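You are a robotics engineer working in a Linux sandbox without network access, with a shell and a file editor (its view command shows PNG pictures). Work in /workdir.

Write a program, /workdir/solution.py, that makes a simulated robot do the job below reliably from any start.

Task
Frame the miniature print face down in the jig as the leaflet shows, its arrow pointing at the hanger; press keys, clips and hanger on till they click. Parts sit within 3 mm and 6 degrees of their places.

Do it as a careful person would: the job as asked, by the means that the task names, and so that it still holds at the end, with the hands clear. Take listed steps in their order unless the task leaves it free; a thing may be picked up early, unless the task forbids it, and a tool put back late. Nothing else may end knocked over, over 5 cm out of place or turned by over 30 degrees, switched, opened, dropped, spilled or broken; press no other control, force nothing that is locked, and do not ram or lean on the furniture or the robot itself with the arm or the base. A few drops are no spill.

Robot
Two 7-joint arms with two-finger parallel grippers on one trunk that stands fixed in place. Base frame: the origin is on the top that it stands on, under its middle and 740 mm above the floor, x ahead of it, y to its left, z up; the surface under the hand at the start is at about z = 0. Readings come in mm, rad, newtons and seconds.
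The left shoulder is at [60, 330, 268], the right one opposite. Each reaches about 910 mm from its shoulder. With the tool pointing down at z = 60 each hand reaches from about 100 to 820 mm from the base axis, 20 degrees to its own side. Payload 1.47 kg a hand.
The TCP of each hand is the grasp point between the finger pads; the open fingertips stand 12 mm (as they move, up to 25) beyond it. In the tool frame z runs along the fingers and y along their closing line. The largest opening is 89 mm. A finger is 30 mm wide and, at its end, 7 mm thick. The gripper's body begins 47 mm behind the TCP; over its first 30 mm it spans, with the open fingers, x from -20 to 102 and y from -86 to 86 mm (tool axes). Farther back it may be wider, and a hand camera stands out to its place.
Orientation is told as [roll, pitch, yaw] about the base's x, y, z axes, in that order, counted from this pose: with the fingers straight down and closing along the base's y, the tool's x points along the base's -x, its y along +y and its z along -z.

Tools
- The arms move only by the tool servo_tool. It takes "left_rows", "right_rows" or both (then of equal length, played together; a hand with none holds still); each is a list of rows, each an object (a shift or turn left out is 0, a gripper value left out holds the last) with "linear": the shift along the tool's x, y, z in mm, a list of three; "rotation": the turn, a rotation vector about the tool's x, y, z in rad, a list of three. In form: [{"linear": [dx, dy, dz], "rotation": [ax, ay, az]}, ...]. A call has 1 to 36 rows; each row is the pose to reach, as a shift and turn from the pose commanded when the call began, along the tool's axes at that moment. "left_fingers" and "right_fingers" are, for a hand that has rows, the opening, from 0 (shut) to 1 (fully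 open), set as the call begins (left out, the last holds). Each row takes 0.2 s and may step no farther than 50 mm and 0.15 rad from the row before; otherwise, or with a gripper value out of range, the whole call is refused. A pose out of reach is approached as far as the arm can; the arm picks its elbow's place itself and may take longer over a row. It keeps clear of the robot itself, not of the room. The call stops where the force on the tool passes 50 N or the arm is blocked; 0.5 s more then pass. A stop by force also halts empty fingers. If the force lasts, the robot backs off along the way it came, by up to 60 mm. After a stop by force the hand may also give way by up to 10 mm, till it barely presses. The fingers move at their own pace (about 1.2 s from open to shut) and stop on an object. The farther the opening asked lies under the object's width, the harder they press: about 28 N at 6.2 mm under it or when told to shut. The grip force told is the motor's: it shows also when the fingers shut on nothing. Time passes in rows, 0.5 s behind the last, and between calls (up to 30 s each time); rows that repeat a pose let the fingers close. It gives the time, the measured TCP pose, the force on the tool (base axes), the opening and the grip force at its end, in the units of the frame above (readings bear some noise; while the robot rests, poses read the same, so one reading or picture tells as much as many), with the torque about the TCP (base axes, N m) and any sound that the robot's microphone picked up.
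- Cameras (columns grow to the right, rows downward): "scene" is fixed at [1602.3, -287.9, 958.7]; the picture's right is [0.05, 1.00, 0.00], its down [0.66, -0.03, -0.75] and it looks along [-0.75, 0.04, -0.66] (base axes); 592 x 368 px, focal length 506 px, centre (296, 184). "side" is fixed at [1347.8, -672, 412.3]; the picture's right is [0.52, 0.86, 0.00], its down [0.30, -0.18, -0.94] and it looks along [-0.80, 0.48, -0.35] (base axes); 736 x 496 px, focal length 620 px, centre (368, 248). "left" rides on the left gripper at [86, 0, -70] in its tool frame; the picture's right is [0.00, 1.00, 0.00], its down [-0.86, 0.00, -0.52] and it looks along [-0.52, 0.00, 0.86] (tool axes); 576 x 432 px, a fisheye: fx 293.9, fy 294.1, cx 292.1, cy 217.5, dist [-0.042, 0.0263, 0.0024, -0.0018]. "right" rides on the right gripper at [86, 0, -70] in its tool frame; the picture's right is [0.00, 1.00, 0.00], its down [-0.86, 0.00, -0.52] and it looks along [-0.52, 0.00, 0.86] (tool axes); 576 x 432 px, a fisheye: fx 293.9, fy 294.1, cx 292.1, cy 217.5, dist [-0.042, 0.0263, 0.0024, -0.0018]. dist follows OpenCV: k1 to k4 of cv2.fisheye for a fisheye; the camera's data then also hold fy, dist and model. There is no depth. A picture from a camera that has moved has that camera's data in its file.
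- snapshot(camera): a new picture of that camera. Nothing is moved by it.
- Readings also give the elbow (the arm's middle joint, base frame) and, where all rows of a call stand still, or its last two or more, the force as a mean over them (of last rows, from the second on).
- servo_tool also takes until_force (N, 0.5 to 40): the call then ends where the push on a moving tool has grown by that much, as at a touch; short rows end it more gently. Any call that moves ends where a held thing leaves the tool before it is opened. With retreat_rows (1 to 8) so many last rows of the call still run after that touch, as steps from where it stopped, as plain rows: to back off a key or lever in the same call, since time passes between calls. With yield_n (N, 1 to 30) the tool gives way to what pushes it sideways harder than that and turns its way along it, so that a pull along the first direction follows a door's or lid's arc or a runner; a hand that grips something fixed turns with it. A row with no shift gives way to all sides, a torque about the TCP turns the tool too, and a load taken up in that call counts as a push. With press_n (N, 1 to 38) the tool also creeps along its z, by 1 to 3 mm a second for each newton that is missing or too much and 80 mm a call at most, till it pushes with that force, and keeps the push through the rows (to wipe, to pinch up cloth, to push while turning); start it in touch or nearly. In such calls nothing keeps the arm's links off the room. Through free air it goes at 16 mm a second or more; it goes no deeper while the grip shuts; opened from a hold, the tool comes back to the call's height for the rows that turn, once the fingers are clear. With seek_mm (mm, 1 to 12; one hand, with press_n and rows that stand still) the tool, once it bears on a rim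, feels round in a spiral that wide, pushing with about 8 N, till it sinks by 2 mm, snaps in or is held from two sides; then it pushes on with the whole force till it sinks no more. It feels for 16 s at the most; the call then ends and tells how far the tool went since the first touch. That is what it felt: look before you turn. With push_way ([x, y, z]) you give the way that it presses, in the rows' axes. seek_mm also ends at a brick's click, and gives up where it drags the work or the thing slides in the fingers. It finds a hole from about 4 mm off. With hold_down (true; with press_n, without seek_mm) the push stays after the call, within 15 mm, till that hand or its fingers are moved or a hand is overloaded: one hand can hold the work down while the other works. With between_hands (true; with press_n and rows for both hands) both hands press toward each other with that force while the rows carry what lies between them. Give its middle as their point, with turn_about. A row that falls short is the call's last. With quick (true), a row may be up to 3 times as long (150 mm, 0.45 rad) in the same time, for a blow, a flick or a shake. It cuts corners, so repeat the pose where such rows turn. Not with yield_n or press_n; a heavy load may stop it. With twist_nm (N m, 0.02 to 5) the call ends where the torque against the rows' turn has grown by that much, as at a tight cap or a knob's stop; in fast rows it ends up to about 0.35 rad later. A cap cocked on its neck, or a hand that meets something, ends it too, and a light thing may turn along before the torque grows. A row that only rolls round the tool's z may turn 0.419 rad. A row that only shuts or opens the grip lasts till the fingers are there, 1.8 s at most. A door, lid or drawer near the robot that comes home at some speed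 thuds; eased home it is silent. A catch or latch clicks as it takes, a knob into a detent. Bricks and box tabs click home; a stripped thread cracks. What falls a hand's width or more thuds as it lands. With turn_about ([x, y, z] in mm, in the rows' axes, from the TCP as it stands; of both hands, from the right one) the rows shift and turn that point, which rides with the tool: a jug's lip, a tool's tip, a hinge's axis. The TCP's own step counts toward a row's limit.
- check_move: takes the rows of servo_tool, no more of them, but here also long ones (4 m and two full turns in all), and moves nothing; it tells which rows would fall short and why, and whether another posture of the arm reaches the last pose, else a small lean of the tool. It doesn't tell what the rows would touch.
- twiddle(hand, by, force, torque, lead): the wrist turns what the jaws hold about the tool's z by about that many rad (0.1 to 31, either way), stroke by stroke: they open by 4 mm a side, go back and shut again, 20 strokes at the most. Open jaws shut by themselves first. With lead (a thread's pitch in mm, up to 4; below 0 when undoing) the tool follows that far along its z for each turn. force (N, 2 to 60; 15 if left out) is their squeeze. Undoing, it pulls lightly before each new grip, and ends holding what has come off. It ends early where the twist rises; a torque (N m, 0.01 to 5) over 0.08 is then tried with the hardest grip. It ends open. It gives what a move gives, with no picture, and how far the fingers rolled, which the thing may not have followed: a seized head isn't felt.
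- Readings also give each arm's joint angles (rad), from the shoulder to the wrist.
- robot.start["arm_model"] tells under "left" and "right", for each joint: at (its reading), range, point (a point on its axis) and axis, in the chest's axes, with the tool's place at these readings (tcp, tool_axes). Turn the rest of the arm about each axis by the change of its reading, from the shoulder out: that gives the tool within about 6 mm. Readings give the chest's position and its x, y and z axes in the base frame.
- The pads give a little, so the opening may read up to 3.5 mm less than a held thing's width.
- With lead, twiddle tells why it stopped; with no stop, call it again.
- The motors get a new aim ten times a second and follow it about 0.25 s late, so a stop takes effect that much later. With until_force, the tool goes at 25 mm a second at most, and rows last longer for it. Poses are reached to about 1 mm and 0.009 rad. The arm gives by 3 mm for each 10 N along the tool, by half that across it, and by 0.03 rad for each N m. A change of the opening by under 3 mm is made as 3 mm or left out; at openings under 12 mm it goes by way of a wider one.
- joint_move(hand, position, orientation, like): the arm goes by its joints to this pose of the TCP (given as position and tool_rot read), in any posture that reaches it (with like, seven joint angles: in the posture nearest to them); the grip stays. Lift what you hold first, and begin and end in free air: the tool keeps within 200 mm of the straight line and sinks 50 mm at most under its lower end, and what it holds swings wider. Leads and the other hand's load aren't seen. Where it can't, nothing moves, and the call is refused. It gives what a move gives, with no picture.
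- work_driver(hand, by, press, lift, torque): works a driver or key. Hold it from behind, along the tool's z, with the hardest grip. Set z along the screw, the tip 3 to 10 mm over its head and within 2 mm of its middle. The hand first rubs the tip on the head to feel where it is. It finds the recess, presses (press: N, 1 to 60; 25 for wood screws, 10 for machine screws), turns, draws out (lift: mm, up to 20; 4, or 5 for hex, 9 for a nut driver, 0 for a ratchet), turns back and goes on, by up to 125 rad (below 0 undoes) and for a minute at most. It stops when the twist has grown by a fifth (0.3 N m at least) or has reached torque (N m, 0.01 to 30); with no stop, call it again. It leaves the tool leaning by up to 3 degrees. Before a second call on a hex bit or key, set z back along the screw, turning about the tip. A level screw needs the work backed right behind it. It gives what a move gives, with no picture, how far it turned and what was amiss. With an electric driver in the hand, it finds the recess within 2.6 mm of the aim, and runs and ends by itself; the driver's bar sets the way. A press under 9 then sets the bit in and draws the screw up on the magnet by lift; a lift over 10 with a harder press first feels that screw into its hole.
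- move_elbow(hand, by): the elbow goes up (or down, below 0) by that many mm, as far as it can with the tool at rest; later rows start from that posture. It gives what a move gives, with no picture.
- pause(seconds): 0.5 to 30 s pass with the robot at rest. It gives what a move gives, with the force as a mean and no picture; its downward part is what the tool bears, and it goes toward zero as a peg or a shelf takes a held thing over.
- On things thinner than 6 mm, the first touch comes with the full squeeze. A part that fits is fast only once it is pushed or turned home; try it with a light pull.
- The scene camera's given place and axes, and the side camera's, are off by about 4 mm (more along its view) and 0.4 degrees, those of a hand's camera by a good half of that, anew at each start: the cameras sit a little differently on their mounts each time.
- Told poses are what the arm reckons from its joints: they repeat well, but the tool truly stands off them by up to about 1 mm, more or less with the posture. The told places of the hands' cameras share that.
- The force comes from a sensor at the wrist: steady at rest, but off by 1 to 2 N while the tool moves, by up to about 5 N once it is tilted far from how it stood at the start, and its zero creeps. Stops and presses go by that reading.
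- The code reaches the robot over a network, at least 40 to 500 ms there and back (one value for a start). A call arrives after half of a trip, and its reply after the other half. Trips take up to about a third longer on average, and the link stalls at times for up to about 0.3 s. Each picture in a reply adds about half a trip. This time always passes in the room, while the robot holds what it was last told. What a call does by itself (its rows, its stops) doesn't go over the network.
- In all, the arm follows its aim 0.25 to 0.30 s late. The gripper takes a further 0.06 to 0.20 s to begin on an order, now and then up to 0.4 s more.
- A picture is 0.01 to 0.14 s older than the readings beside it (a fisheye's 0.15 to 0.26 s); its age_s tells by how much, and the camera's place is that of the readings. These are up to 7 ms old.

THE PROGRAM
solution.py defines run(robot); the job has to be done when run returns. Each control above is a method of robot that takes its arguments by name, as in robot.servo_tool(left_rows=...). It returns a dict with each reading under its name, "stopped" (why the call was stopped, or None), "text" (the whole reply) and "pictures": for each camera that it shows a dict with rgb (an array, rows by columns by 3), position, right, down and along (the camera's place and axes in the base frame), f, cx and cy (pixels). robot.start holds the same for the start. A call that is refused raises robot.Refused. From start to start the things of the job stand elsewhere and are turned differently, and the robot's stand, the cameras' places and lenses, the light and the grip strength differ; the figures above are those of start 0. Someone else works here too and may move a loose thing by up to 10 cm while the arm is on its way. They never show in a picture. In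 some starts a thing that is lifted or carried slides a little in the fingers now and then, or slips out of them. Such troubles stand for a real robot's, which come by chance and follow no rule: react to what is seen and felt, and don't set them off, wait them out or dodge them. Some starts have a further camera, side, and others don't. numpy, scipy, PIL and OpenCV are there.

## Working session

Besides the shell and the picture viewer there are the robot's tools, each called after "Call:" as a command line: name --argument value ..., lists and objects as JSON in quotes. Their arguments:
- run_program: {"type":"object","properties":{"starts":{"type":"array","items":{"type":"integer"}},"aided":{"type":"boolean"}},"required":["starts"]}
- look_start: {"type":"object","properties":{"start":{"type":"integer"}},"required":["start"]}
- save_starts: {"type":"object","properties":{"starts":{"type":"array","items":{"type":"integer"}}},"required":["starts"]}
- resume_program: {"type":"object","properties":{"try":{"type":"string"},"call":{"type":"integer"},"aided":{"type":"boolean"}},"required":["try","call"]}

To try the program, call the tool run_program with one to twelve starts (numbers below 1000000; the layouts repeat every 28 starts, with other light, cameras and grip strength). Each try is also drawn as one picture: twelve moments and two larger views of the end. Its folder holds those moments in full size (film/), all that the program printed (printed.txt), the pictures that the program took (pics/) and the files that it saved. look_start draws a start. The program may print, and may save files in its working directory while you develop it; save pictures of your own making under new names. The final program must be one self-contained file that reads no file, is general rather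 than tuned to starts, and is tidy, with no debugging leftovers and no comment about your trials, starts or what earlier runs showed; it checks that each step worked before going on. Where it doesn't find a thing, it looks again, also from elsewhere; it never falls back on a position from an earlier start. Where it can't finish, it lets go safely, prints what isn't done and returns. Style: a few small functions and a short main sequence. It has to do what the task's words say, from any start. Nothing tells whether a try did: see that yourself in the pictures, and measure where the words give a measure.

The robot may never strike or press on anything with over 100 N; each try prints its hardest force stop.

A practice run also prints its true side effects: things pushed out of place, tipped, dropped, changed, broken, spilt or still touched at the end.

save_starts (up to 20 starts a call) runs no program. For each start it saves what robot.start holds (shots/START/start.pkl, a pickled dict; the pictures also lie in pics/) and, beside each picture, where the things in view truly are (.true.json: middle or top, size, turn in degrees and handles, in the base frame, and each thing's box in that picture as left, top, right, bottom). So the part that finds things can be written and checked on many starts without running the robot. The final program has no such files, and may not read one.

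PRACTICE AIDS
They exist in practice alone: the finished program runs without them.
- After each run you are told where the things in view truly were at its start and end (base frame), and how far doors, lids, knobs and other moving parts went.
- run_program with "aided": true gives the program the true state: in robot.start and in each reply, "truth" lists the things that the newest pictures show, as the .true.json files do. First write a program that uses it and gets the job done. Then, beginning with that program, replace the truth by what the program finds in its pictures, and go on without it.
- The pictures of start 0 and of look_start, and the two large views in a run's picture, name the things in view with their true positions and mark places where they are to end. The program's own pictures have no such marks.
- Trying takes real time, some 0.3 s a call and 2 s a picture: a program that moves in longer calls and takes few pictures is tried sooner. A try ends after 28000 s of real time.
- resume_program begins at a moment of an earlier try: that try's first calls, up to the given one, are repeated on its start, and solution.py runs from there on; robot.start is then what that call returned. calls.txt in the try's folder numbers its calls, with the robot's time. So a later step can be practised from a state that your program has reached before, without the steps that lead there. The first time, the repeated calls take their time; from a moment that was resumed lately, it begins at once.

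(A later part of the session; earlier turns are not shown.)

```bash
cd /workdir/dev; ls; wc -l p*.py
```

```text
coarse.pkl
data.py
e_steps.py
exp_head.py
fingers0.py
fit0.py
head.py
kin0.py
lib.py
mk.sh
mkexp.py
p1_geom.py
p2_view.py
p3_find.py
p4_arm.py
p5_survey.py
p6_parts.py
p7_bench.py
p8_steps.py
sheet.py
sol.py
t_arm.py
t_coarse.py
t_far.py
t_find.py
t_links.py
t_survey.py
x24.pkl
  182 p1_geom.py
  143 p2_view.py
   91 p3_find.py
  163 p4_arm.py
   34 p5_survey.py
  204 p6_parts.py
  276 p7_bench.py
  202 p8_steps.py
 1295 total
```

```bash
cd /workdir/dev; cat p1_geom.py p2_view.py p3_find.py
```

```text
"""Frames a miniature print face down in the jig, step by step as the leaflet shows.

Lengths are mm. A pose is a 4 x 4 matrix in the base frame. A part's frame lies in the middle of
its underside with x along it. A hand's frame lies at the TCP, x toward its camera, z toward the wrist.
"""
from dataclasses import dataclass
from itertools import product

import cv2
import numpy as np
from scipy.ndimage import gaussian_filter1d
from scipy.spatial import cKDTree
from scipy.spatial.transform import Rotation
from scipy.stats import qmc

BOARD_Z = 9.0
BOARD_HALF, BOARD_SHIFT = (172.0, 378.0), 16.0
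PLATE_H, RAIL_H, LIP_H = 14.0, 18.0, 6.0
LEAFLET_SIZE, LEAFLET_LEAN = (420.0, 310.0), np.radians(30)
FULL_OPEN = 89.0


class Trouble(Exception):
    """A step didn't work out."""


# ---------------------------------------------------------------- poses

def pose(x=0.0, y=0.0, z=0.0, yaw=0.0, pitch=0.0, roll=0.0):
    return frame((x, y, z), Rotation.from_euler("xyz", [roll, pitch, yaw]).as_matrix())


def frame(position, axes):
    result = np.eye(4)
    result[:3, :3], result[:3, 3] = axes, position
    return result


def step(six):
    """Pose from a shift and a rotation vector."""
    return frame(six[:3], cv2.Rodrigues(np.array(six[3:], float))[0])


def six_of(place):
    return np.r_[place[:3, 3], Rotation.from_matrix(place[:3, :3]).as_rotvec()]


def apply(place, points):
    return np.asarray(points, float) @ place[:3, :3].T + place[:3, 3]


def between(first, second, share):
    return first @ step(share * six_of(inv(first) @ second))


def raised(place, by):
    return pose(z=by) @ place


def yaw_of(place):
    return np.arctan2(place[1, 0], place[0, 0])


def tilt_of(place):
    return np.arccos(np.clip(place[2, 2], -1, 1))


def apart(first, second):
    return np.hypot(*(first[:2, 3] - second[:2, 3]))


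def wrap(angle, period=2 * np.pi):
    return (angle + period / 2) % period - period / 2


inv = np.linalg.inv


# ---------------------------------------------------------------- shapes

def box(half_x, half_y, x=0.0, y=0.0):
    return np.array([(1, 1), (-1, 1), (-1, -1), (1, -1)]) * (half_x, half_y) + (x, y)


def disc(radius, x=0.0, y=0.0):
    angles = np.arange(20) * np.pi / 10
    return radius * np.c_[np.cos(angles), np.sin(angles)] + (x, y)


class Shape:
    """A solid made of upright prisms (outline, bottom, top), less any holes right through it."""
    CELL = 0.2

    def __init__(self, prisms, holes=(), period=2 * np.pi, spacing=2.0, skip=lambda points: np.zeros(len(points), bool)):
        self.period = period
        self.prisms = [(self._anticlockwise(outline), low, high) for outline, low, high in prisms]
        self.holes = [(self._anticlockwise(outline)[::-1], low, high) for outline, low, high in holes]
        corners = np.vstack([outline for outline, _, _ in self.prisms])
        self.low, self.high = corners.min(0) - 1, corners.max(0) + 1
        self.height = max(high for _, _, high in self.prisms)
        self.radius = np.hypot(*corners.T).max()
        self._rasterise()
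        edges = np.vstack([self._edges(*prism, spacing) for prism in self.prisms + self.holes])
        buried = self.contains(edges[:, :3] + 0.6 * (edges[:, 6:9] + edges[:, 9:]))
        self.edges = edges[~buried & ~skip(edges[:, :3])]

    @staticmethod
    def _anticlockwise(outline):
        outline = np.array(outline, float)
        return outline if cv2.contourArea(outline.astype(np.float32), True) > 0 else outline[::-1]

    def _rasterise(self):
        size = tuple(((self.high - self.low) / self.CELL).astype(int)[::-1])
        self.under, self.top = np.full(size, np.inf, np.float32), np.full(size, -np.inf, np.float32)
        for outline, low, high in self.prisms:
            mask = np.zeros(size, np.uint8)
            for polygon, value in [(outline, 1)] + [(hole[0], 0) for hole in self.holes]:
                cv2.fillPoly(mask, [np.round((polygon - self.low) / self.CELL).astype(np.int32)], value)
            inside = cv2.erode(mask, np.ones((3, 3), np.uint8)) > 0
            self.under[inside] = np.minimum(self.under[inside], low)
            self.top[inside] = np.maximum(self.top[inside], high)

    @staticmethod
    def _edges(outline, low, high, spacing):
        """Rows of point, direction and the normals of the two faces that meet there."""
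        sides = np.roll(outline, -1, 0) - outline
        lengths = np.hypot(*sides.T)
        along = np.c_[sides / lengths[:, None], np.zeros(len(sides))]
        out = np.cross(along, (0, 0, 1))
        shares = lambda length: (np.arange(max(1, int(length / spacing))) + 1) / (max(1, int(length / spacing)) + 1)
        rows = []
        for k, corner in enumerate(outline):
            for share, (z, up) in product(shares(lengths[k]), ((low, -1), (high, 1))):
                rows.append(np.r_[corner + share * sides[k], z, along[k], out[k], 0, 0, up])
            for share in shares(high - low) if high - low > 3 else ():
                rows.append(np.r_[corner, low + share * (high - low), 0, 0, 1, out[k - 1], out[k]])
        return np.array(rows)

    def span(self, points):
        """Underside and top of the solid over each point."""
        cells = np.round((points[..., :2] - self.low) / self.CELL).astype(int)
        col, row = (np.clip(cells[..., k], 0, self.top.shape[1 - k] - 1) for k in (0, 1))
        return self.under[row, col], self.top[row, col]

    def contains(self, points):
        under, top = self.span(points)
        return (points[..., 2] > under - 0.01) & (points[..., 2] < top - 0.1)

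    def hides(self, points, eye):
        """Which points (own frame) the solid hides from an eye above it."""
        rays = (eye - points) / np.maximum(eye[2] - points[:, 2:], 1)
        start = np.maximum(points[:, 2:] + 0.4, min(low for _, low, _ in self.prisms))
        heights = start + np.linspace(0, 1, 40) ** 1.5 * np.maximum(self.height - start, 0)
        return self.contains(points[:, None] + (heights - points[:, 2:])[..., None] * rays[:, None]).any(1)

    def seen_edges(self, eye):
        points, _, first, second = np.split(self.edges, 4, axis=1)
        facing = [((eye - points) * normal).sum(1) > 0 for normal in (first, second)]
        upright = self.edges[:, 5] == 1
        edges = self.edges[np.where(upright, facing[0] ^ facing[1], facing[0] | facing[1])]
        return edges[~self.hides(edges[:, :3], eye)]


def rail_shape(half):
    """A mitred rail: pin in the middle, half a key pocket in each end, the lip on the +y side."""
    pocket = apply(pose(half - 14.9, -0.1, yaw=-3 * np.pi / 4),
                   [(0, 3.5, 0), (9.6, 6.25, 0), (9.6, -6.25, 0), (0, -3.5, 0)])[:, :2]
    end = np.vstack([(half, -15), pocket, (half - 30, 15)])
    lip = [(half - 30, 15), (half - 35, 20), (35 - half, 20), (30 - half, 15)]
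    return Shape([(np.vstack([end, end[::-1] * (-1, 1)]), 0, RAIL_H), (lip, 0, LIP_H), (disc(2.2), RAIL_H, RAIL_H + 6)],
                 skip=lambda points: np.hypot(*points[:, :2].T) < 3)


def tip_depth(opening):
    """How far the fingertips stand beyond the TCP."""
    return np.interp(opening, [0, 12, 20, 30, 45, 55, 70, 89], [25.0, 25.3, 25.4, 25.2, 23.9, 22.2, 18.9, 12.4])


CORNERS = [(np.array([(91.4, 24.4), (91.4, 58.8), (50.5, 58.8), (50.5, 74.1), (106.7, 74.1), (106.7, 24.4)]) * signs,
            PLATE_H, PLATE_H + 8) for signs in product((1, -1), repeat=2)]
JIG_CORNERS = Shape(CORNERS, period=np.pi)
JIG = Shape([(box(106.7, 74.1), 0, PLATE_H)] + CORNERS, spacing=3, skip=lambda points: points[:, 2] < PLATE_H)


# ---------------------------------------------------------------- pictures

CAMERA_IN_HAND = frame((85.7, 0, 70.4), np.c_[(0, -1, 0), (-0.8559, 0, 0.5171), (-0.5171, 0, -0.8559)])


def camera_place(picture):
    axes = np.c_[picture["right"], picture["down"], picture["along"]]
    return frame(picture["position"], Rotation.from_matrix(axes).as_matrix())


class View:
    """A picture and where it was taken from. A hand's picture also tells where the hand stood."""

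    def __init__(self, picture, mount=CAMERA_IN_HAND, opening=None, told_mount=CAMERA_IN_HAND):
        self.rgb = np.asarray(picture["rgb"], np.float32)
        self.lens = picture
        self.place = camera_place(picture)
        self.hand = self.place @ inv(told_mount)
        self.free = np.zeros(self.rgb.shape[:2], np.uint8)
        self.free[4:-4, 4:-4] = 1
        if opening is not None:
            self.place = self.hand @ mount
            self._mask_hand(opening)

    def _mask_hand(self, opening):
        rows, cols = np.indices(self.free.shape)
        self.free[(np.hypot(cols - self.lens["cx"], rows - self.lens["cy"]) > 1.06 * self.lens["f"])] = 0
        tip, gap = -tip_depth(opening), opening / 2
        blocks = [((-15, 15), (gap - 0.7, gap + 7.7), (tip - 0.7, tip + 38)),
                  ((-9, 9), (gap, gap + 14), (tip + 12, tip + 45)),
                  ((-18, 18), (gap, gap + 21), (tip + 32, 60)),
                  ((-15, 18), (gap + 15, 90), (tip + 40, 70)),
                  ((-20, 21), (-1, 50), (46, 70))]
        for (xs, ys, zs), side in product(blocks, (1, -1)):
            corners = np.array(list(product(xs, np.linspace(*ys, 4) * side, zs)))
            outline = cv2.convexHull(np.round(self.project(apply(self.hand, corners))).astype(np.int32))
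            cv2.fillConvexPoly(self.free, outline, 0)

    def project(self, points):
        x, y, z = np.moveaxis(apply(inv(self.place), points), -1, 0)
        lens = self.lens
        if lens.get("model") == "fisheye":
            radius = np.hypot(x, y) + 1e-9
            angle = np.minimum(np.arctan2(radius, z), 1.5)
            scale = angle * np.polyval(np.r_[np.asarray(lens["dist"])[::-1], 1], angle ** 2) / radius
        else:
            scale = 1 / np.maximum(z, 1e-3)
        return np.stack([lens["cx"] + lens["f"] * x * scale, lens["cy"] + lens.get("fy", lens["f"]) * y * scale], -1)

    def sees(self, points):
        return read(self.free, self.project(points), cv2.INTER_NEAREST) > 0


def read(image, pixels, method=cv2.INTER_LINEAR):
    flat = np.clip(pixels, -99, 9999).astype(np.float32)
    flat = flat if flat.ndim == 3 else flat.reshape(-1, 1, 2)
    if not flat.size:
        return np.zeros(pixels.shape[:-1] + image.shape[2:])
    return cv2.remap(image, flat, None, method).reshape(pixels.shape[:-1] + image.shape[2:])


# ---------------------------------------------------------------- fitting shapes to edges

SUBSTEP = 0.5
CLEAR_EDGE = 6.0
TRIALS = 2 * qmc.Halton(6, scramble=False).random(3000) - 1


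def edge_profiles(view, shape, place, others, reach):
    """Edge strength across each visible model edge, and how a small move of the shape shifts that edge."""
    edges = shape.seen_edges(apply(inv(place), view.place[:3, 3]))
    points = apply(place, edges[:, :3])
    shown = view.sees(points)
    for other, where in others:
        shown &= ~other.hides(apply(inv(where), points), apply(inv(where), view.place[:3, 3]))
    edges, pixels = edges[shown], view.project(points[shown])
    along = view.project(apply(place, edges[:, :3] + 0.1 * edges[:, 3:6])) - pixels
    along /= np.linalg.norm(along, axis=1, keepdims=True) + 1e-9
    across = along[:, ::-1] * (1, -1)
    moves = np.diag([0.1] * 3 + [0.001] * 3)
    slopes = np.stack([((view.project(apply(place @ step(move), edges[:, :3])) - pixels) * across).sum(1) / move.sum()
                       for move in moves], 1)
    count = int(reach / SUBSTEP) + 4
    lines = pixels[:, None] + (np.arange(-count, count + 1) * SUBSTEP)[:, None] * across[:, None]
    colours = sum(read(view.rgb, lines + k * along[:, None], cv2.INTER_CUBIC) for k in (-1, 0, 1)) / 3
    strength = np.linalg.norm(gaussian_filter1d(colours, 0.6 / SUBSTEP, axis=1, order=1), axis=2) / SUBSTEP
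    return strength * read(view.free, lines, cv2.INTER_NEAREST), slopes


def nearest_edges(strength, reach):
    """Offset in pixels of the likeliest edge in each profile, and its weight."""
    offsets = (np.arange(strength.shape[1]) - strength.shape[1] // 2) * SUBSTEP
    left, middle, right = strength[:, :-2], strength[:, 1:-1], strength[:, 2:]
    peaks = (middle > left) & (middle >= right) & (np.minimum(left, right) > 0) & (abs(offsets[1:-1]) <= reach)
    merit = peaks * np.minimum(middle, 4 * CLEAR_EDGE) * np.exp(-(offsets[1:-1] / reach) ** 2)
    best = (np.arange(len(strength)), merit.argmax(1))
    bend = np.minimum(left[best] - 2 * middle[best] + right[best], -1e-6)
    found = offsets[best[1] + 1] + SUBSTEP * (left[best] - right[best]) / (2 * bend)
    return found * peaks[best], peaks[best] * np.clip(middle[best] / CLEAR_EDGE - 0.7, 0, 1)


def robust_solve(slopes, offsets, weights, reach, sigma, so_far=0.0):
    """The change that best explains the edge offsets, stray edges counting little, within a prior of sigma."""
    change = np.zeros(slopes.shape[1])
    for _ in range(4):
        trust = weights / (1 + ((offsets - slopes @ change) / (reach / 3)) ** 2)
        weighted = slopes.T * trust * min(1.0, 60 / max(weights.sum(), 1)) / 0.5 ** 2
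        change = np.linalg.solve(weighted @ slopes + np.diag(sigma ** -2.0), weighted @ offsets - so_far / sigma ** 2)
    return change


@dataclass
class Fit:
    place: np.ndarray
    support: float = 0.0
    count: int = 0


def fit(views, shape, guess, spread, others=()):
    """Moves the shape onto the edges in the views. spread: how far off the guess may be, per axis and turn."""
    spread = np.maximum(spread, 1e-5)

    def profiles(place, reach):
        found = [edge_profiles(view, shape, place, others, reach) for view in views]
        return np.vstack([strength for strength, _ in found]), np.vstack([slopes for _, slopes in found])

    strength, slopes = profiles(guess, 16)
    if len(strength) < 8:
        return Fit(guess)
    trials = np.vstack([np.zeros(6), TRIALS]) * spread
    columns = np.clip(np.round(trials @ slopes.T / SUBSTEP) + strength.shape[1] // 2, 0, strength.shape[1] - 1)
    softened = gaussian_filter1d(np.sqrt(np.minimum(strength, 5 * CLEAR_EDGE)), 1.0, axis=1)
    scores = softened[np.arange(len(strength)), columns.astype(int)].mean(1) - 0.02 * ((trials / spread) ** 2).sum(1)
    move = trials[scores.argmax()]
    for reach in (3.0, 2.0, 1.5, 1.5):
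        strength, slopes = profiles(guess @ step(move), reach)
        offsets, weights = nearest_edges(strength, reach)
        change = robust_solve(slopes, offsets, weights, reach, spread / 2, move)
        move = move + change
    agree = weights * (abs(offsets - slopes @ change) < 0.9)
    return Fit(guess @ step(move), agree.sum() / max(len(agree), 1), len(agree))


# ---------------------------------------------------------------- searching top views

def ground(origin, half, z, cell):
    """Grid of points at height z around origin, rows along its y."""
    x, y = np.meshgrid(*(np.arange(-int(size / cell), int(size / cell) + 1) * cell for size in half))
    return apply(origin, np.dstack([x, y, np.full(x.shape, z - origin[2, 3])]))


def top_view(views, images, points):
    """Mean of the images over the points, near and steep views counting most, and where any view sees."""
    total, weights = 0, 0
    for view, image in zip(views, images):
        rays = view.place[:3, 3] - points
        weight = view.sees(points) * (rays[..., 2] * view.lens["f"] / (rays ** 2).sum(-1)) ** 2
        total, weights = total + weight * read(image, view.project(points)), weights + weight
    return (total / np.maximum(weights, 1e-9)).astype(np.float32), weights > 0


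def pattern(shape, yaw, cell, rim):
    """Filter that rewards the shape's footprint and punishes a rim around it."""
    size = shape.radius + rim + cell
    inside = np.isfinite(shape.span(ground(pose(yaw=-yaw), (size, size), 0, cell))[1])
    around = (cv2.distanceTransform(np.uint8(~inside), cv2.DIST_L2, 3) * cell <= rim) & ~inside
    return np.float32(inside / inside.sum() - around / around.sum())


def matches(evidence, points, shape, rim, count):
    """The best matches of the shape's footprint in a top view, as (score, pose)."""
    across = points[0, 1] - points[0, 0]
    cell, base = np.linalg.norm(across), np.arctan2(across[1], across[0])
    best, turns = np.full(evidence.shape, -1, np.float32), np.zeros(evidence.shape)
    for yaw in np.arange(0, shape.period, min(0.26, 2.5 * cell / shape.radius)):
        score = cv2.filter2D(evidence, -1, pattern(shape, yaw, cell, rim), borderType=cv2.BORDER_CONSTANT)
        turns[score > best] = yaw
        best = np.maximum(best, score)
    found = []
    for _ in range(count):
        row, col = np.unravel_index(best.argmax(), best.shape)
        found.append((float(best[row, col]), pose(*points[row, col, :2], yaw=base + turns[row, col])))
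        cv2.circle(best, (int(col), int(row)), int(0.6 * shape.radius / cell), -1, -1)
    return found


def ramp(value, low, high):
    return np.clip((value - low) / (high - low), 0, 1)


def find_jig(views):
    """The jig, from its four green corners, with x pointing away from the robot."""
    logs = [np.log(cv2.GaussianBlur(view.rgb, (0, 0), 0.7) + 10) for view in views]
    green = [ramp(log[..., 1] - log[..., 0], 0.05, 0.25) for log in logs]
    points = ground(pose(500, -200), (400, 500), BOARD_Z + JIG.height, 3.0)
    score, place = matches(top_view(views, green, points)[0], points, JIG_CORNERS, 15, 1)[0]
    if score < 0.25:
        raise Trouble("the jig is not in sight")
    return fit(views, JIG, pose(*place[:2, 3], BOARD_Z, wrap(yaw_of(place), np.pi)), (9, 9, 0, 0, 0, 0.06)).place


def leaflet_points(along, up):
    """Points of the leaflet in its own frame: origin in the middle of its foot, x toward the reader."""
    along, up = np.broadcast_arrays(along, up)
    return np.stack([-up * np.sin(LEAFLET_LEAN), along, up * np.cos(LEAFLET_LEAN)], -1)


def find_leaflet(views, jig):
    """The leaflet that leans behind the board, from its four edges."""
    share = np.linspace(0.03, 0.97, 20)
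    half, height = LEAFLET_SIZE[0] / 2, LEAFLET_SIZE[1]
    points = np.vstack([leaflet_points(half * (2 * share - 1), up) for up in (0, height)]
                       + [leaflet_points(along, height * share) for along in (-half, half)])
    ways = np.repeat([leaflet_points(1.0, 0.0), leaflet_points(0.0, 1.0)], 40, axis=0)
    middle = apply(jig, (-200, 0, -BOARD_Z))
    shifts = ground(pose(yaw=yaw_of(jig)), (80, 160), 0, 5.0).reshape(-1, 1, 3)
    places = [pose(*middle, yaw_of(jig) + turn) for turn in np.arange(-0.4, 0.4, 0.025)]
    table = np.zeros((len(places), len(shifts)))
    for view in views:
        blur = 4.5 * view.lens["f"] / np.linalg.norm(view.place[:3, 3] - middle)
        soft = cv2.GaussianBlur(view.rgb, (0, 0), blur) * blur / 8
        slopes = [cv2.Sobel(soft, -1, *order) * view.free[..., None] for order in ((1, 0), (0, 1))]
        for scores, place in zip(table, places):
            way = view.project(apply(place, points + ways)) - view.project(apply(place, points))
            way /= np.linalg.norm(way, axis=1, keepdims=True) + 1e-9
            pixels = view.project(apply(place, points) + shifts)
            by_col, by_row = (read(slope, pixels) for slope in slopes)
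            across = np.linalg.norm(by_col * way[:, 1:] - by_row * way[:, :1], axis=2)
            along = np.linalg.norm(by_col * way[:, :1] + by_row * way[:, 1:], axis=2)
            scores += np.clip(across - 2 * along, 0, 8).mean(1)
    turn, shift = np.unravel_index(table.argmax(), table.shape)
    return pose(*shifts[shift, 0]) @ places[turn]
```

```bash
cd /workdir/dev; cat p4_arm.py p5_survey.py
```

```text
# ---------------------------------------------------------------- arms

HAND_TO_TOOL = np.diag([1.0, -1.0, -1.0, 1.0])
ROW_TIME = 0.2
ROOMY = 25.0
SAFE_Z = 66.0
TWISTS = (0.0, -0.5, 0.5, -1.0, -1.5, -1.9)
FINGERTIPS = np.array(list(product((-15, 15), (-40, 40), (-25,))), float)
HAND_BALLS = np.array([(0, 55, 62, 34), (0, -55, 62, 34), (0, 0, 110, 55), (82, 0, 76, 30), (50, 0, 90, 36),
                       (0, 45, 20, 18), (0, -45, 20, 18)], float)


class Arm:
    """One arm: its model, its last readings and the pose that it was last told to take."""

    def __init__(self, robot, side, leaflet):
        self.robot, self.side, self.leaflet = robot, side, leaflet
        self.model = {name: np.array(value) for name, value in robot.start["arm_model"][side].items()}
        self.chest = frame(robot.start["chest position"], np.transpose(robot.start["chest axes"]))
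        self.shoulder = apply(self.chest, self.model["point"][0])
        self._note(robot.start)
        self.goal, self.load, self.held = self.hand, FINGERTIPS, None
        self.mount = self.told_mount = inv(self.hand) @ camera_place(robot.start["pictures"][side])

    def _note(self, reply):
        self.text, self.stopped = reply["text"], reply["stopped"]
        self.joints = np.array(reply[self.side + "_joint angles"])
        self.opening = reply[self.side + "_gripper_width"]
        self.squeeze = reply[self.side + "_finger_force"]
        self.force = np.array(reply[self.side + "_contact_force"])
        roll, pitch, yaw = reply[self.side + "_tool_rot"]
        self.hand = pose(*reply[self.side + "_position"], yaw, pitch, roll) @ pose(yaw=np.pi)

    def _chain(self, joints):
        """Points and axes of the joints, and the hand's pose."""
        link, points, axes = self.chest, [], []
        for point, axis, turn in zip(self.model["point"], self.model["axis"], joints - self.model["at"]):
            points.append(apply(link, point))
            axes.append(link[:3, :3] @ axis)
            rotation = cv2.Rodrigues(axis * turn)[0]
            link = link @ frame(point - rotation @ point, rotation)
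        tool = frame(self.model["tcp"], self.model["tool_axes"].T)
        return np.array(points), np.array(axes), link @ tool @ HAND_TO_TOOL

    def _solve(self, hand, joints):
        """Joint angles for a pose, with the upper arm's twist left as it is. None if out of reach."""
        for _ in range(40):
            points, axes, now = self._chain(joints)
            miss = np.r_[(hand - now)[:3, 3] / 300, cv2.Rodrigues(hand[:3, :3] @ now[:3, :3].T)[0].ravel()]
            if np.linalg.norm(miss) < 1e-3:
                middle = self.model["range"].mean(1)
                joints = middle + wrap(joints - middle)
                inside = (abs(joints - middle) < self.model["range"][:, 1] - middle - 0.06).all()
                return joints if inside and joints[3] > 0.7 else None
            slopes = np.c_[np.cross(axes, now[:3, 3] - points) / 300, axes].T * (np.arange(7) != 2)
            change = slopes.T @ np.linalg.solve(slopes @ slopes.T + 1e-3 * np.eye(6), miss)
            joints = joints + change / max(1, 2 * abs(change).max())
        return None

    def _balls(self, joints):
        """Balls (middle, radius) that enclose the arm and the hand."""
        (shoulder, _, bend, elbow, wrist, _, flange), (_, side, upper, hinge, fore, across, _), hand = self._chain(joints)
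        root = wrist + fore * ((elbow - wrist) @ fore)
        limbs = ((shoulder + 75 * side, shoulder + 65 * side + 85 * upper, 58), (shoulder + 60 * upper, shoulder + 130 * upper, 57),
                 (shoulder + 130 * upper, bend - 20 * upper, 52), (elbow + 15 * hinge, elbow - 70 * hinge, 55),
                 (elbow - 70 * hinge, root + 50 * fore, 55), (root + 50 * fore, wrist, 52),
                 (wrist + 55 * across, wrist - 55 * across, 48), (wrist, flange, 55))
        return np.vstack([np.c_[np.linspace(start, end, 8), np.full(8, radius)] for start, end, radius in limbs]
                         + [np.c_[apply(hand, HAND_BALLS[:, :3]), HAND_BALLS[:, 3]]])

    def clearance(self, joints):
        """Gap between the arm and the leaflet, the trunk's pole or the board."""
        balls = self._balls(joints)
        local = apply(inv(self.leaflet), balls[:, :3])
        nearest = leaflet_points(np.clip(local[:, 1], -LEAFLET_SIZE[0] / 2, LEAFLET_SIZE[0] / 2),
                                 np.clip(local @ leaflet_points(0.0, 1.0), 0, LEAFLET_SIZE[1]))
        gaps = np.min([np.linalg.norm(local - nearest, axis=1), np.hypot(*balls[:, :2].T) - 45], 0) - balls[:, 3]
        return min(gaps.min(), (balls[:-2, 2] - balls[:-2, 3]).min() - BOARD_Z)

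    def posture(self, hand, twists=TWISTS):
        """The elbow-up posture for a pose that keeps clearest of the room, or None."""
        sign = 1 if self.side == "right" else -1
        bearing = np.arctan2(*(hand[:2, 3] - self.shoulder[:2])[::-1])
        best, widest = None, -6.0
        for twist in twists:
            seed = np.array([sign * bearing - twist, 0.3, twist, 1.9, 0, 1.0, sign * wrap(bearing - yaw_of(hand))])
            joints = self._solve(hand, seed)
            if joints is not None and self.clearance(joints) > widest + 1:
                best, widest = joints, self.clearance(joints)
            if widest > ROOMY:
                break
        return best

    def room(self, hand):
        """The clearance at a pose; very low where it is out of reach."""
        joints = self.posture(hand)
        return -1e3 if joints is None else min(self.clearance(joints), ROOMY)

    def glide(self, target, speed=150.0, hold=0, opening=None, **options):
        """Straight move at about that many mm a second, then so many rows at rest."""
        while True:
            move = six_of(inv(self.goal @ HAND_TO_TOOL) @ target @ HAND_TO_TOOL)
            count = int(max(np.linalg.norm(move[:3]) / (speed * ROW_TIME), np.linalg.norm(move[3:]) / 0.13)) + 1
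            shares = np.minimum(np.arange(1, min(count + hold, 36) + 1) / count, 1)
            rows = [{"linear": list(move[:3] * share), "rotation": list(move[3:] * share)} for share in shares]
            fingers = {} if opening is None else {self.side + "_fingers": float(np.clip(opening / FULL_OPEN, 0, 1))}
            self._note(self.robot.servo_tool(**{self.side + "_rows": rows}, **fingers, **options))
            self.goal = between(self.goal, target, shares[-1])
            if self.stopped or "press_n" in options:
                self.goal = frame(self.hand[:3, 3], self.goal[:3, :3])
            if self.stopped or shares[-1] == 1:
                return not self.stopped

    def shift(self, x=0.0, y=0.0, z=0.0, **options):
        return self.glide(pose(x, y, z) @ self.goal, **options)

    def set_opening(self, opening):
        self.glide(self.goal, hold=2 + int(abs(opening - self.opening) / 14), opening=opening)

    def correct(self, target):
        """Goes to a nearby pose by a detour, as the motors ignore steps of under a millimetre."""
        self.glide(pose(3, 3, 5) @ target @ pose(yaw=0.02))
        self.glide(target, hold=2)

    def _lowest(self, hand):
        return apply(hand, self.load)[:, 2].min()

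    def travel(self, target, twists=TWISTS, floor=SAFE_Z):
        """Goes to a pose by the joints, with the fingers and their load above the floor height on the way."""
        for rise in (0, 20, 45, 80, 130, 200, 300):
            start, end = (raised(place, max(0, floor + rise - self._lowest(place))) for place in (self.goal, target))
            first, last = self._solve(start, self.joints), self.posture(end, twists)
            if last is None:
                continue
            path = np.linspace(self.joints if first is None else first, last, 16)[1:]
            least = min(self.clearance(path[0]), self.clearance(last), ROOMY) - 4
            if all(self._lowest(self._chain(joints)[2]) > floor - 6 and self.clearance(joints) > least for joints in path):
                break
        else:
            raise Trouble("no clear way for the %s arm" % self.side)
        if start[2, 3] > self.goal[2, 3] + 1:
            self.glide(start)
        angles = Rotation.from_matrix((end @ pose(yaw=np.pi))[:3, :3]).as_euler("xyz")
        self._note(self.robot.joint_move(hand=self.side, position=list(end[:3, 3]), orientation=list(angles), like=list(last)))
        self.goal = self.hand if self.stopped else end
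        if self.stopped or not self.glide(target, hold=2):
            raise Trouble("the %s arm was stopped on its way" % self.side)

    def clicked(self):
        return any(line.startswith("heard") and ("snap" in line or "click" in line) for line in self.text.splitlines())

    def look(self):
        reply = self.robot.snapshot(camera=self.side)
        return View(reply["pictures"][self.side], self.mount, self.opening, self.told_mount)


def camera_pose(point, distance, yaw, lean):
    """Hand pose whose camera looks at the point from the side that yaw tells, leaning so far from the vertical."""
    hand = pose(yaw=yaw, pitch=lean - np.arcsin(-CAMERA_IN_HAND[0, 2]))
    camera = hand @ CAMERA_IN_HAND
    return pose(*(point - camera[:3, 3] - distance * camera[:3, 2])) @ hand


# ---------------------------------------------------------------- looking around

def view_of(arm, point, distance, yaw, lean):
    """A picture of the point, from the wanted side or from the nearest one that the arm has room for."""
    options = [camera_pose(point, distance, yaw + turn, lean + more)
               for more in (0, -0.2) for turn in (0, 0.4, -0.4, 0.9, -0.9, 1.6, -1.6)]
    arm.travel(max(options, key=lambda hand: min(arm.room(hand), 15)))
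    return arm.look()


def calibrate(arm, jig):
    """Finds the jig exactly, and how the camera sits on the hand, from pictures of the jig from all sides."""
    middle = apply(jig, (0, 0, PLATE_H))
    views = [view_of(arm, middle, 180, yaw_of(jig) + turn, 0.45) for turn in np.arange(-2, 2) * np.pi / 2]
    jig = fit(views, JIG, jig, (6, 6, 0, 0, 0, 0.02)).place
    for reach in (7.0, 5.0, 3.0, 2.0, 1.5, 1.5):
        rows = []
        for view in views:
            view.place = view.hand @ arm.mount
            strength, slopes = edge_profiles(view, JIG, jig, (), reach)
            link = inv(jig) @ view.place
            by_mount = np.array([six_of(link @ step(-move) @ inv(link)) / 1e-4 for move in np.eye(6) * 1e-4]).T
            rows.append(np.c_[slopes[:, [0, 1, 5]], slopes @ by_mount, np.transpose(nearest_edges(strength, reach))])
        rows = np.vstack(rows)
        change = robust_solve(rows[:, :9], rows[:, 9], rows[:, 10], reach, np.array([9, 9, 0.1, 3, 3, 3, 0.01, 0.01, 0.01]))
        jig, arm.mount = jig @ pose(change[0], change[1], yaw=change[2]), arm.mount @ step(change[3:])
    return jig


def survey_views(arm, jig):
    spots = [(-50, y) for y in (50, 190, 330)] + [(100, y) for y in (330, 190, 50, -100, -250)] + [(-50, -250), (-50, -100)]
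    return [view_of(arm, apply(jig, (x, y, 0)), 250, yaw_of(jig) - np.pi / 2, 0.15) for x, y in spots]
```

```bash
cd /workdir/dev; cat p6_parts.py
```

```text
# ---------------------------------------------------------------- the parts

def near(value, middle, width):
    return ramp(abs(value - middle), 1.6 * width, 0.6 * width)


def rail_colour(bright, red, yellow):
    return ramp(yellow, 0.22, 0.32) * ramp(yellow - 1.5 * red, 0.32, 0.22)


def key_colour(bright, red, yellow):
    return ramp(bright, -0.3, -0.6) * ramp(red, -0.02, 0.06) * near(yellow, 0.0, 0.14)


def brass_colour(bright, red, yellow):
    return ramp(yellow - 1.5 * red, 0.17, 0.36) * ramp(yellow, 0.05, 0.2)


def pane_colour(bright, red, yellow):
    return near(red, -0.135, 0.06) * near(yellow, -0.07, 0.06) * near(bright, -0.1, 0.3)


def teal_colour(bright, red, yellow):
    return ramp(red, -0.25, -0.4)


def print_colour(bright, red, yellow):
    white = ramp(bright, 0.0, 0.15) * ramp(red + yellow, -0.15, -0.3)
    return np.max([teal_colour(bright, red, yellow), white, ramp(red, 0.2, 0.35)], 0)


def backing_colour(bright, red, yellow):
    return near(red, 0.14, 0.07) * near(yellow, 0.2, 0.08)


@dataclass(eq=False)
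class Kind:
    """What a part looks like and how it may be held: by a grip to fit it, by a tow to draw it nearer.
    Each is a place along the part, the hand's yaw, the fingertips' height and the width between them."""
    name: str
    shape: Shape
    colour: object
    grips: list = ()
    tows: list = ()


def both_ways(grips):
    return [(x, yaw + turn, tip, width) for x, yaw, tip, width in grips for turn in (0, np.pi)]


def all_round(tip, width):
    return [(0, yaw, tip, width) for yaw in np.arange(-8, 8) * np.pi / 8]


def rail_kind(name, half, shifts):
    return Kind(name, rail_shape(half), rail_colour, both_ways((x, 0, 9.5, 30) for x in shifts),
                both_ways((x, 0, 7, 30) for x in shifts[:3]) + all_round(RAIL_H + 2, 4.4))


def sheet_kind(name, shape, colour, tip):
    return Kind(name, shape, colour, [(x * side, np.pi * (side < 0), tip, 55) for x in (-20, 0, -38, 20, 38) for side in (1, -1)],
                both_ways([(0, 0, tip, 55)]))


SHEET = box(60, 27.5)
HANGER_PINS = [(34.0, 12.0), (34.0, -12.0)]
LONG_RAIL = rail_kind("long rail", 90.4, (0, 15, -15, 30, -30))
SHORT_RAIL = rail_kind("short rail", 57.8, (0, 9, -9))
KEY = Kind("key", Shape([([(9.25, 5.75), (0, 2.9), (-9.25, 5.75), (-9.25, -5.75), (0, -2.9), (9.25, -5.75)], 0, 14)],
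                        period=np.pi, spacing=1.2), key_colour,
           *(both_ways([(0, 0, tip, 11.5), (0, np.pi / 2, tip, 18.5)]) for tip in (7.5, 4)))
PANE = sheet_kind("pane", Shape([(SHEET, 0, 2)], period=np.pi), pane_colour, -0.7)
MAT = sheet_kind("mat", Shape([(SHEET, 0, 2)], [(box(47.2, 17.2), 0, 2)], np.pi), teal_colour, -0.7)
PRINT = sheet_kind("print", PANE.shape, print_colour, -0.7)
BACKING = sheet_kind("backing", Shape([(SHEET, 0, 6)] + [(disc(2.2, *pin), 6, 12) for pin in HANGER_PINS], period=np.pi,
                                      skip=lambda points: (abs(points[:, 0]) < 50) & (abs(points[:, 1]) < 20)),
                     backing_colour, 2.5)
CLIP = Kind("clip", Shape([(np.vstack([disc(6)[5:16], disc(4, 21)[15:], disc(4, 21)[:6]]), 0, 1.5), (disc(6), 0, 11)], spacing=1.2),
            brass_colour, all_round(4.5, 12), all_round(4, 12))
HANGER = Kind("hanger", Shape([(box(17.9, 5.9), 7, 9.5), (disc(5.9, 12), 0, 7), (disc(5.9, -12), 0, 7)], period=np.pi, spacing=1.2),
              brass_colour, both_ways([(0, 0, 3, 12)]), both_ways([(0, 0, 3, 12), (0, np.pi / 2, 3, 35.5)]))
BLOCK = Kind("block", Shape([(box(17.5, 6), 0, 8)], period=np.pi), backing_colour)
PLATE = Kind("jig", JIG, None)
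RAILS, SHEETS = (LONG_RAIL, SHORT_RAIL), (PANE, MAT, PRINT, BACKING)
KIT = {LONG_RAIL: 2, SHORT_RAIL: 2, BACKING: 1, MAT: 1, PRINT: 1, PANE: 1, HANGER: 1, CLIP: 4, KEY: 4, BLOCK: 8}

RAIL_SEATS = [(LONG_RAIL, pose(0, -43, PLATE_H)), (LONG_RAIL, pose(0, 43, PLATE_H, np.pi)),
              (SHORT_RAIL, pose(75.5, 0, PLATE_H, np.pi / 2)), (SHORT_RAIL, pose(-75.5, 0, PLATE_H, -np.pi / 2))]
KEY_SEATS = [pose(75.5 * x, 43 * y, PLATE_H + RAIL_H - 14, -x * y * np.pi / 4) for x, y in ((1, 1), (-1, -1), (1, -1), (-1, 1))]
SHEET_SEATS = {kind: pose(z=PLATE_H + LIP_H + 2 * layer, yaw=np.pi) for layer, kind in enumerate(SHEETS)}
CLIP_SEATS = [seat @ pose(z=RAIL_H, yaw=np.pi / 2) for _, seat in RAIL_SEATS]
HANGER_SEAT = SHEET_SEATS[BACKING] @ pose(HANGER_PINS[0][0], 0, 6, np.pi / 2)


@dataclass(eq=False)
class Part:
    kind: Kind
    place: np.ndarray
    score: float = 0.0


def tints(view, jig):
    """Brightness, redness and yellowness of each pixel, measured against the board's own colour."""
    logs = np.log(cv2.GaussianBlur(view.rgb, (0, 0), 0.7) + 8)
    points = ground(pose(BOARD_SHIFT), BOARD_HALF, 0, 5.0).reshape(-1, 3)
    points = apply(jig, points[(abs(points[:, 0]) > 115) | (abs(points[:, 1]) > 85)])
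    seen = read(logs, view.project(points[view.sees(points)]))
    red, green, blue = np.moveaxis(logs - (np.median(seen, 0) if len(seen) else 0), -1, 0)
    return np.float32([(red + green + blue) / 3, red - green, green - blue])


def best_views(views, point, count):
    seeing = [view for view in views if view.sees(point + np.array([(0, 0, 0), (12, 12, 0), (-12, -12, 0)])).all()]
    return sorted(seeing, key=lambda view: np.linalg.norm(view.place[:3, 3] - point))[:count]


def on_board(points, jig, margin=0.0):
    return (abs(apply(inv(jig @ pose(BOARD_SHIFT)), points)[..., :2]) < np.subtract(BOARD_HALF, margin)).all(-1)


def candidates(kind, views, jig, count):
    """Places on and around the board that look like the kind of part, the likeliest first."""
    shape = kind.shape
    level = BOARD_Z + (8 if kind in SHEETS else 0.55 * shape.height)
    points = ground(jig @ pose(BOARD_SHIFT), np.add(BOARD_HALF, 50), level, 1.0 if shape.radius < 30 else 2.0)
    evidence = top_view(views, [kind.colour(*tints(view, jig)) for view in views], points)[0]
    if kind is PRINT:
        evidence *= on_board(points, jig, 6)
    found = []
    for score, place in matches(evidence, points, shape, 5, count):
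        nearby = best_views(views, raised(place, BOARD_Z)[:3, 3], 4)
        if nearby and score > 0.25:
            best = settle(kind, nearby, raised(place, BOARD_Z), jig)
            if best.support > 0.55 and score * best.support > 0.28:
                found.append(Part(kind, best.place, score * best.support))
                found[-1].info = (score, best.support)
    return sorted(found, key=lambda part: -part.score)


def settle(kind, views, place, jig):
    """Fits a part that was found by its colour, either way round and at whatever height and slant it lies."""
    turn = 7 / kind.shape.radius
    guesses = [(pose(z=5), (5, 5, 7, 0, 0, turn))] if kind in SHEETS else [(pose(), (5, 5, 1, 0, 0, turn))]
    if JIG.contains(apply(inv(jig), place[:3, 3] + (0, 0, 5))):
        guesses += [(pose(z=z), (8, 8, 7, 0.1, 0.08, turn)) for z in (PLATE_H + 3, PLATE_H + RAIL_H - 3)]
    elif kind in SHEETS:
        guesses += [(pose(z=7, roll=roll, pitch=pitch), (5, 5, 6, 0.12, 0.07, turn))
                    for roll, pitch in ((0, 0), (0.2, 0), (-0.2, 0), (0, 0.12), (0, -0.12))]
    if kind in RAILS:
        guesses += [(guess @ pose(y=7, yaw=np.pi), spread) for guess, spread in guesses]
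    fits = [fit(views, kind.shape, place @ guess, spread) for guess, spread in guesses]
    return max(fits, key=lambda found: found.support - 0.03 * (tilt_of(found.place) > 1e-3))


def footprint(part, cell=2.0):
    shape = part.kind.shape
    points = ground(pose(), (shape.radius,) * 2, 0, cell).reshape(-1, 3)
    return apply(part.place, points[np.isfinite(shape.span(points)[1])])


def overlap(first, second):
    """Share of the first part's footprint that lies over or under the second."""
    return np.isfinite(second.kind.shape.span(apply(inv(second.place), footprint(first)))[1]).mean()


def merged(parts, origin):
    """One shape, in the origin's frame, of parts that stand upright."""
    prisms, edges = [], []
    for part in parts:
        link, shape = inv(origin) @ part.place, part.kind.shape
        prisms += [(apply(link, np.c_[outline, 0 * outline[:, 0]])[:, :2], low + link[2, 3], high + link[2, 3])
                   for outline, low, high in shape.prisms]
        edges.append(np.c_[apply(link, shape.edges[:, :3]), (shape.edges[:, 3:].reshape(-1, 3) @ link[:3, :3].T).reshape(-1, 9)])
    shape = Shape(prisms, spacing=100)
    shape.edges = np.vstack(edges)
    return shape


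def log_colours(view, place, points):
    return np.log(read(view.rgb, view.project(apply(place, points))) + 8)


def shows_picture(view, place):
    """Whether the print lies with its picture up: the picture's ground is teal, the back is white."""
    colours = log_colours(view, place, ground(pose(), (45, 18), 2, 2.0))
    return np.mean(colours[..., 1] - colours[..., 0] > 0.3) > 0.25


def top_end(kind, view, place):
    """The pose of the print or the backing with x toward the arrow's head or the hanger's pins."""
    def mark(way):
        if kind is PRINT:
            colours = log_colours(view, way, np.vstack([ground(pose(25, y), (20, 2), 2, 1.0) for y in (9, -9)]))
            return np.mean(colours[..., 2] - colours[..., 0] > 0.3)
        patches = [log_colours(view, way, ground(pose(*pin), (5, 5), 8, 0.4)).reshape(-1, 3) for pin in HANGER_PINS]
        return np.mean([np.percentile(np.linalg.norm(patch - np.median(patch, 0), axis=1), 95) for patch in patches])

    ways = sorted(((mark(way), way) for way in (place, place @ pose(yaw=np.pi))), key=lambda pair: pair[0])
    print('  top end', kind.name, ways[0][0], ways[1][0])
    if ways[1][0] < 1.5 * ways[0][0] + 0.03:
        raise Trouble("the %s's top end can't be told" % kind.name)
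    return ways[1][1]
```

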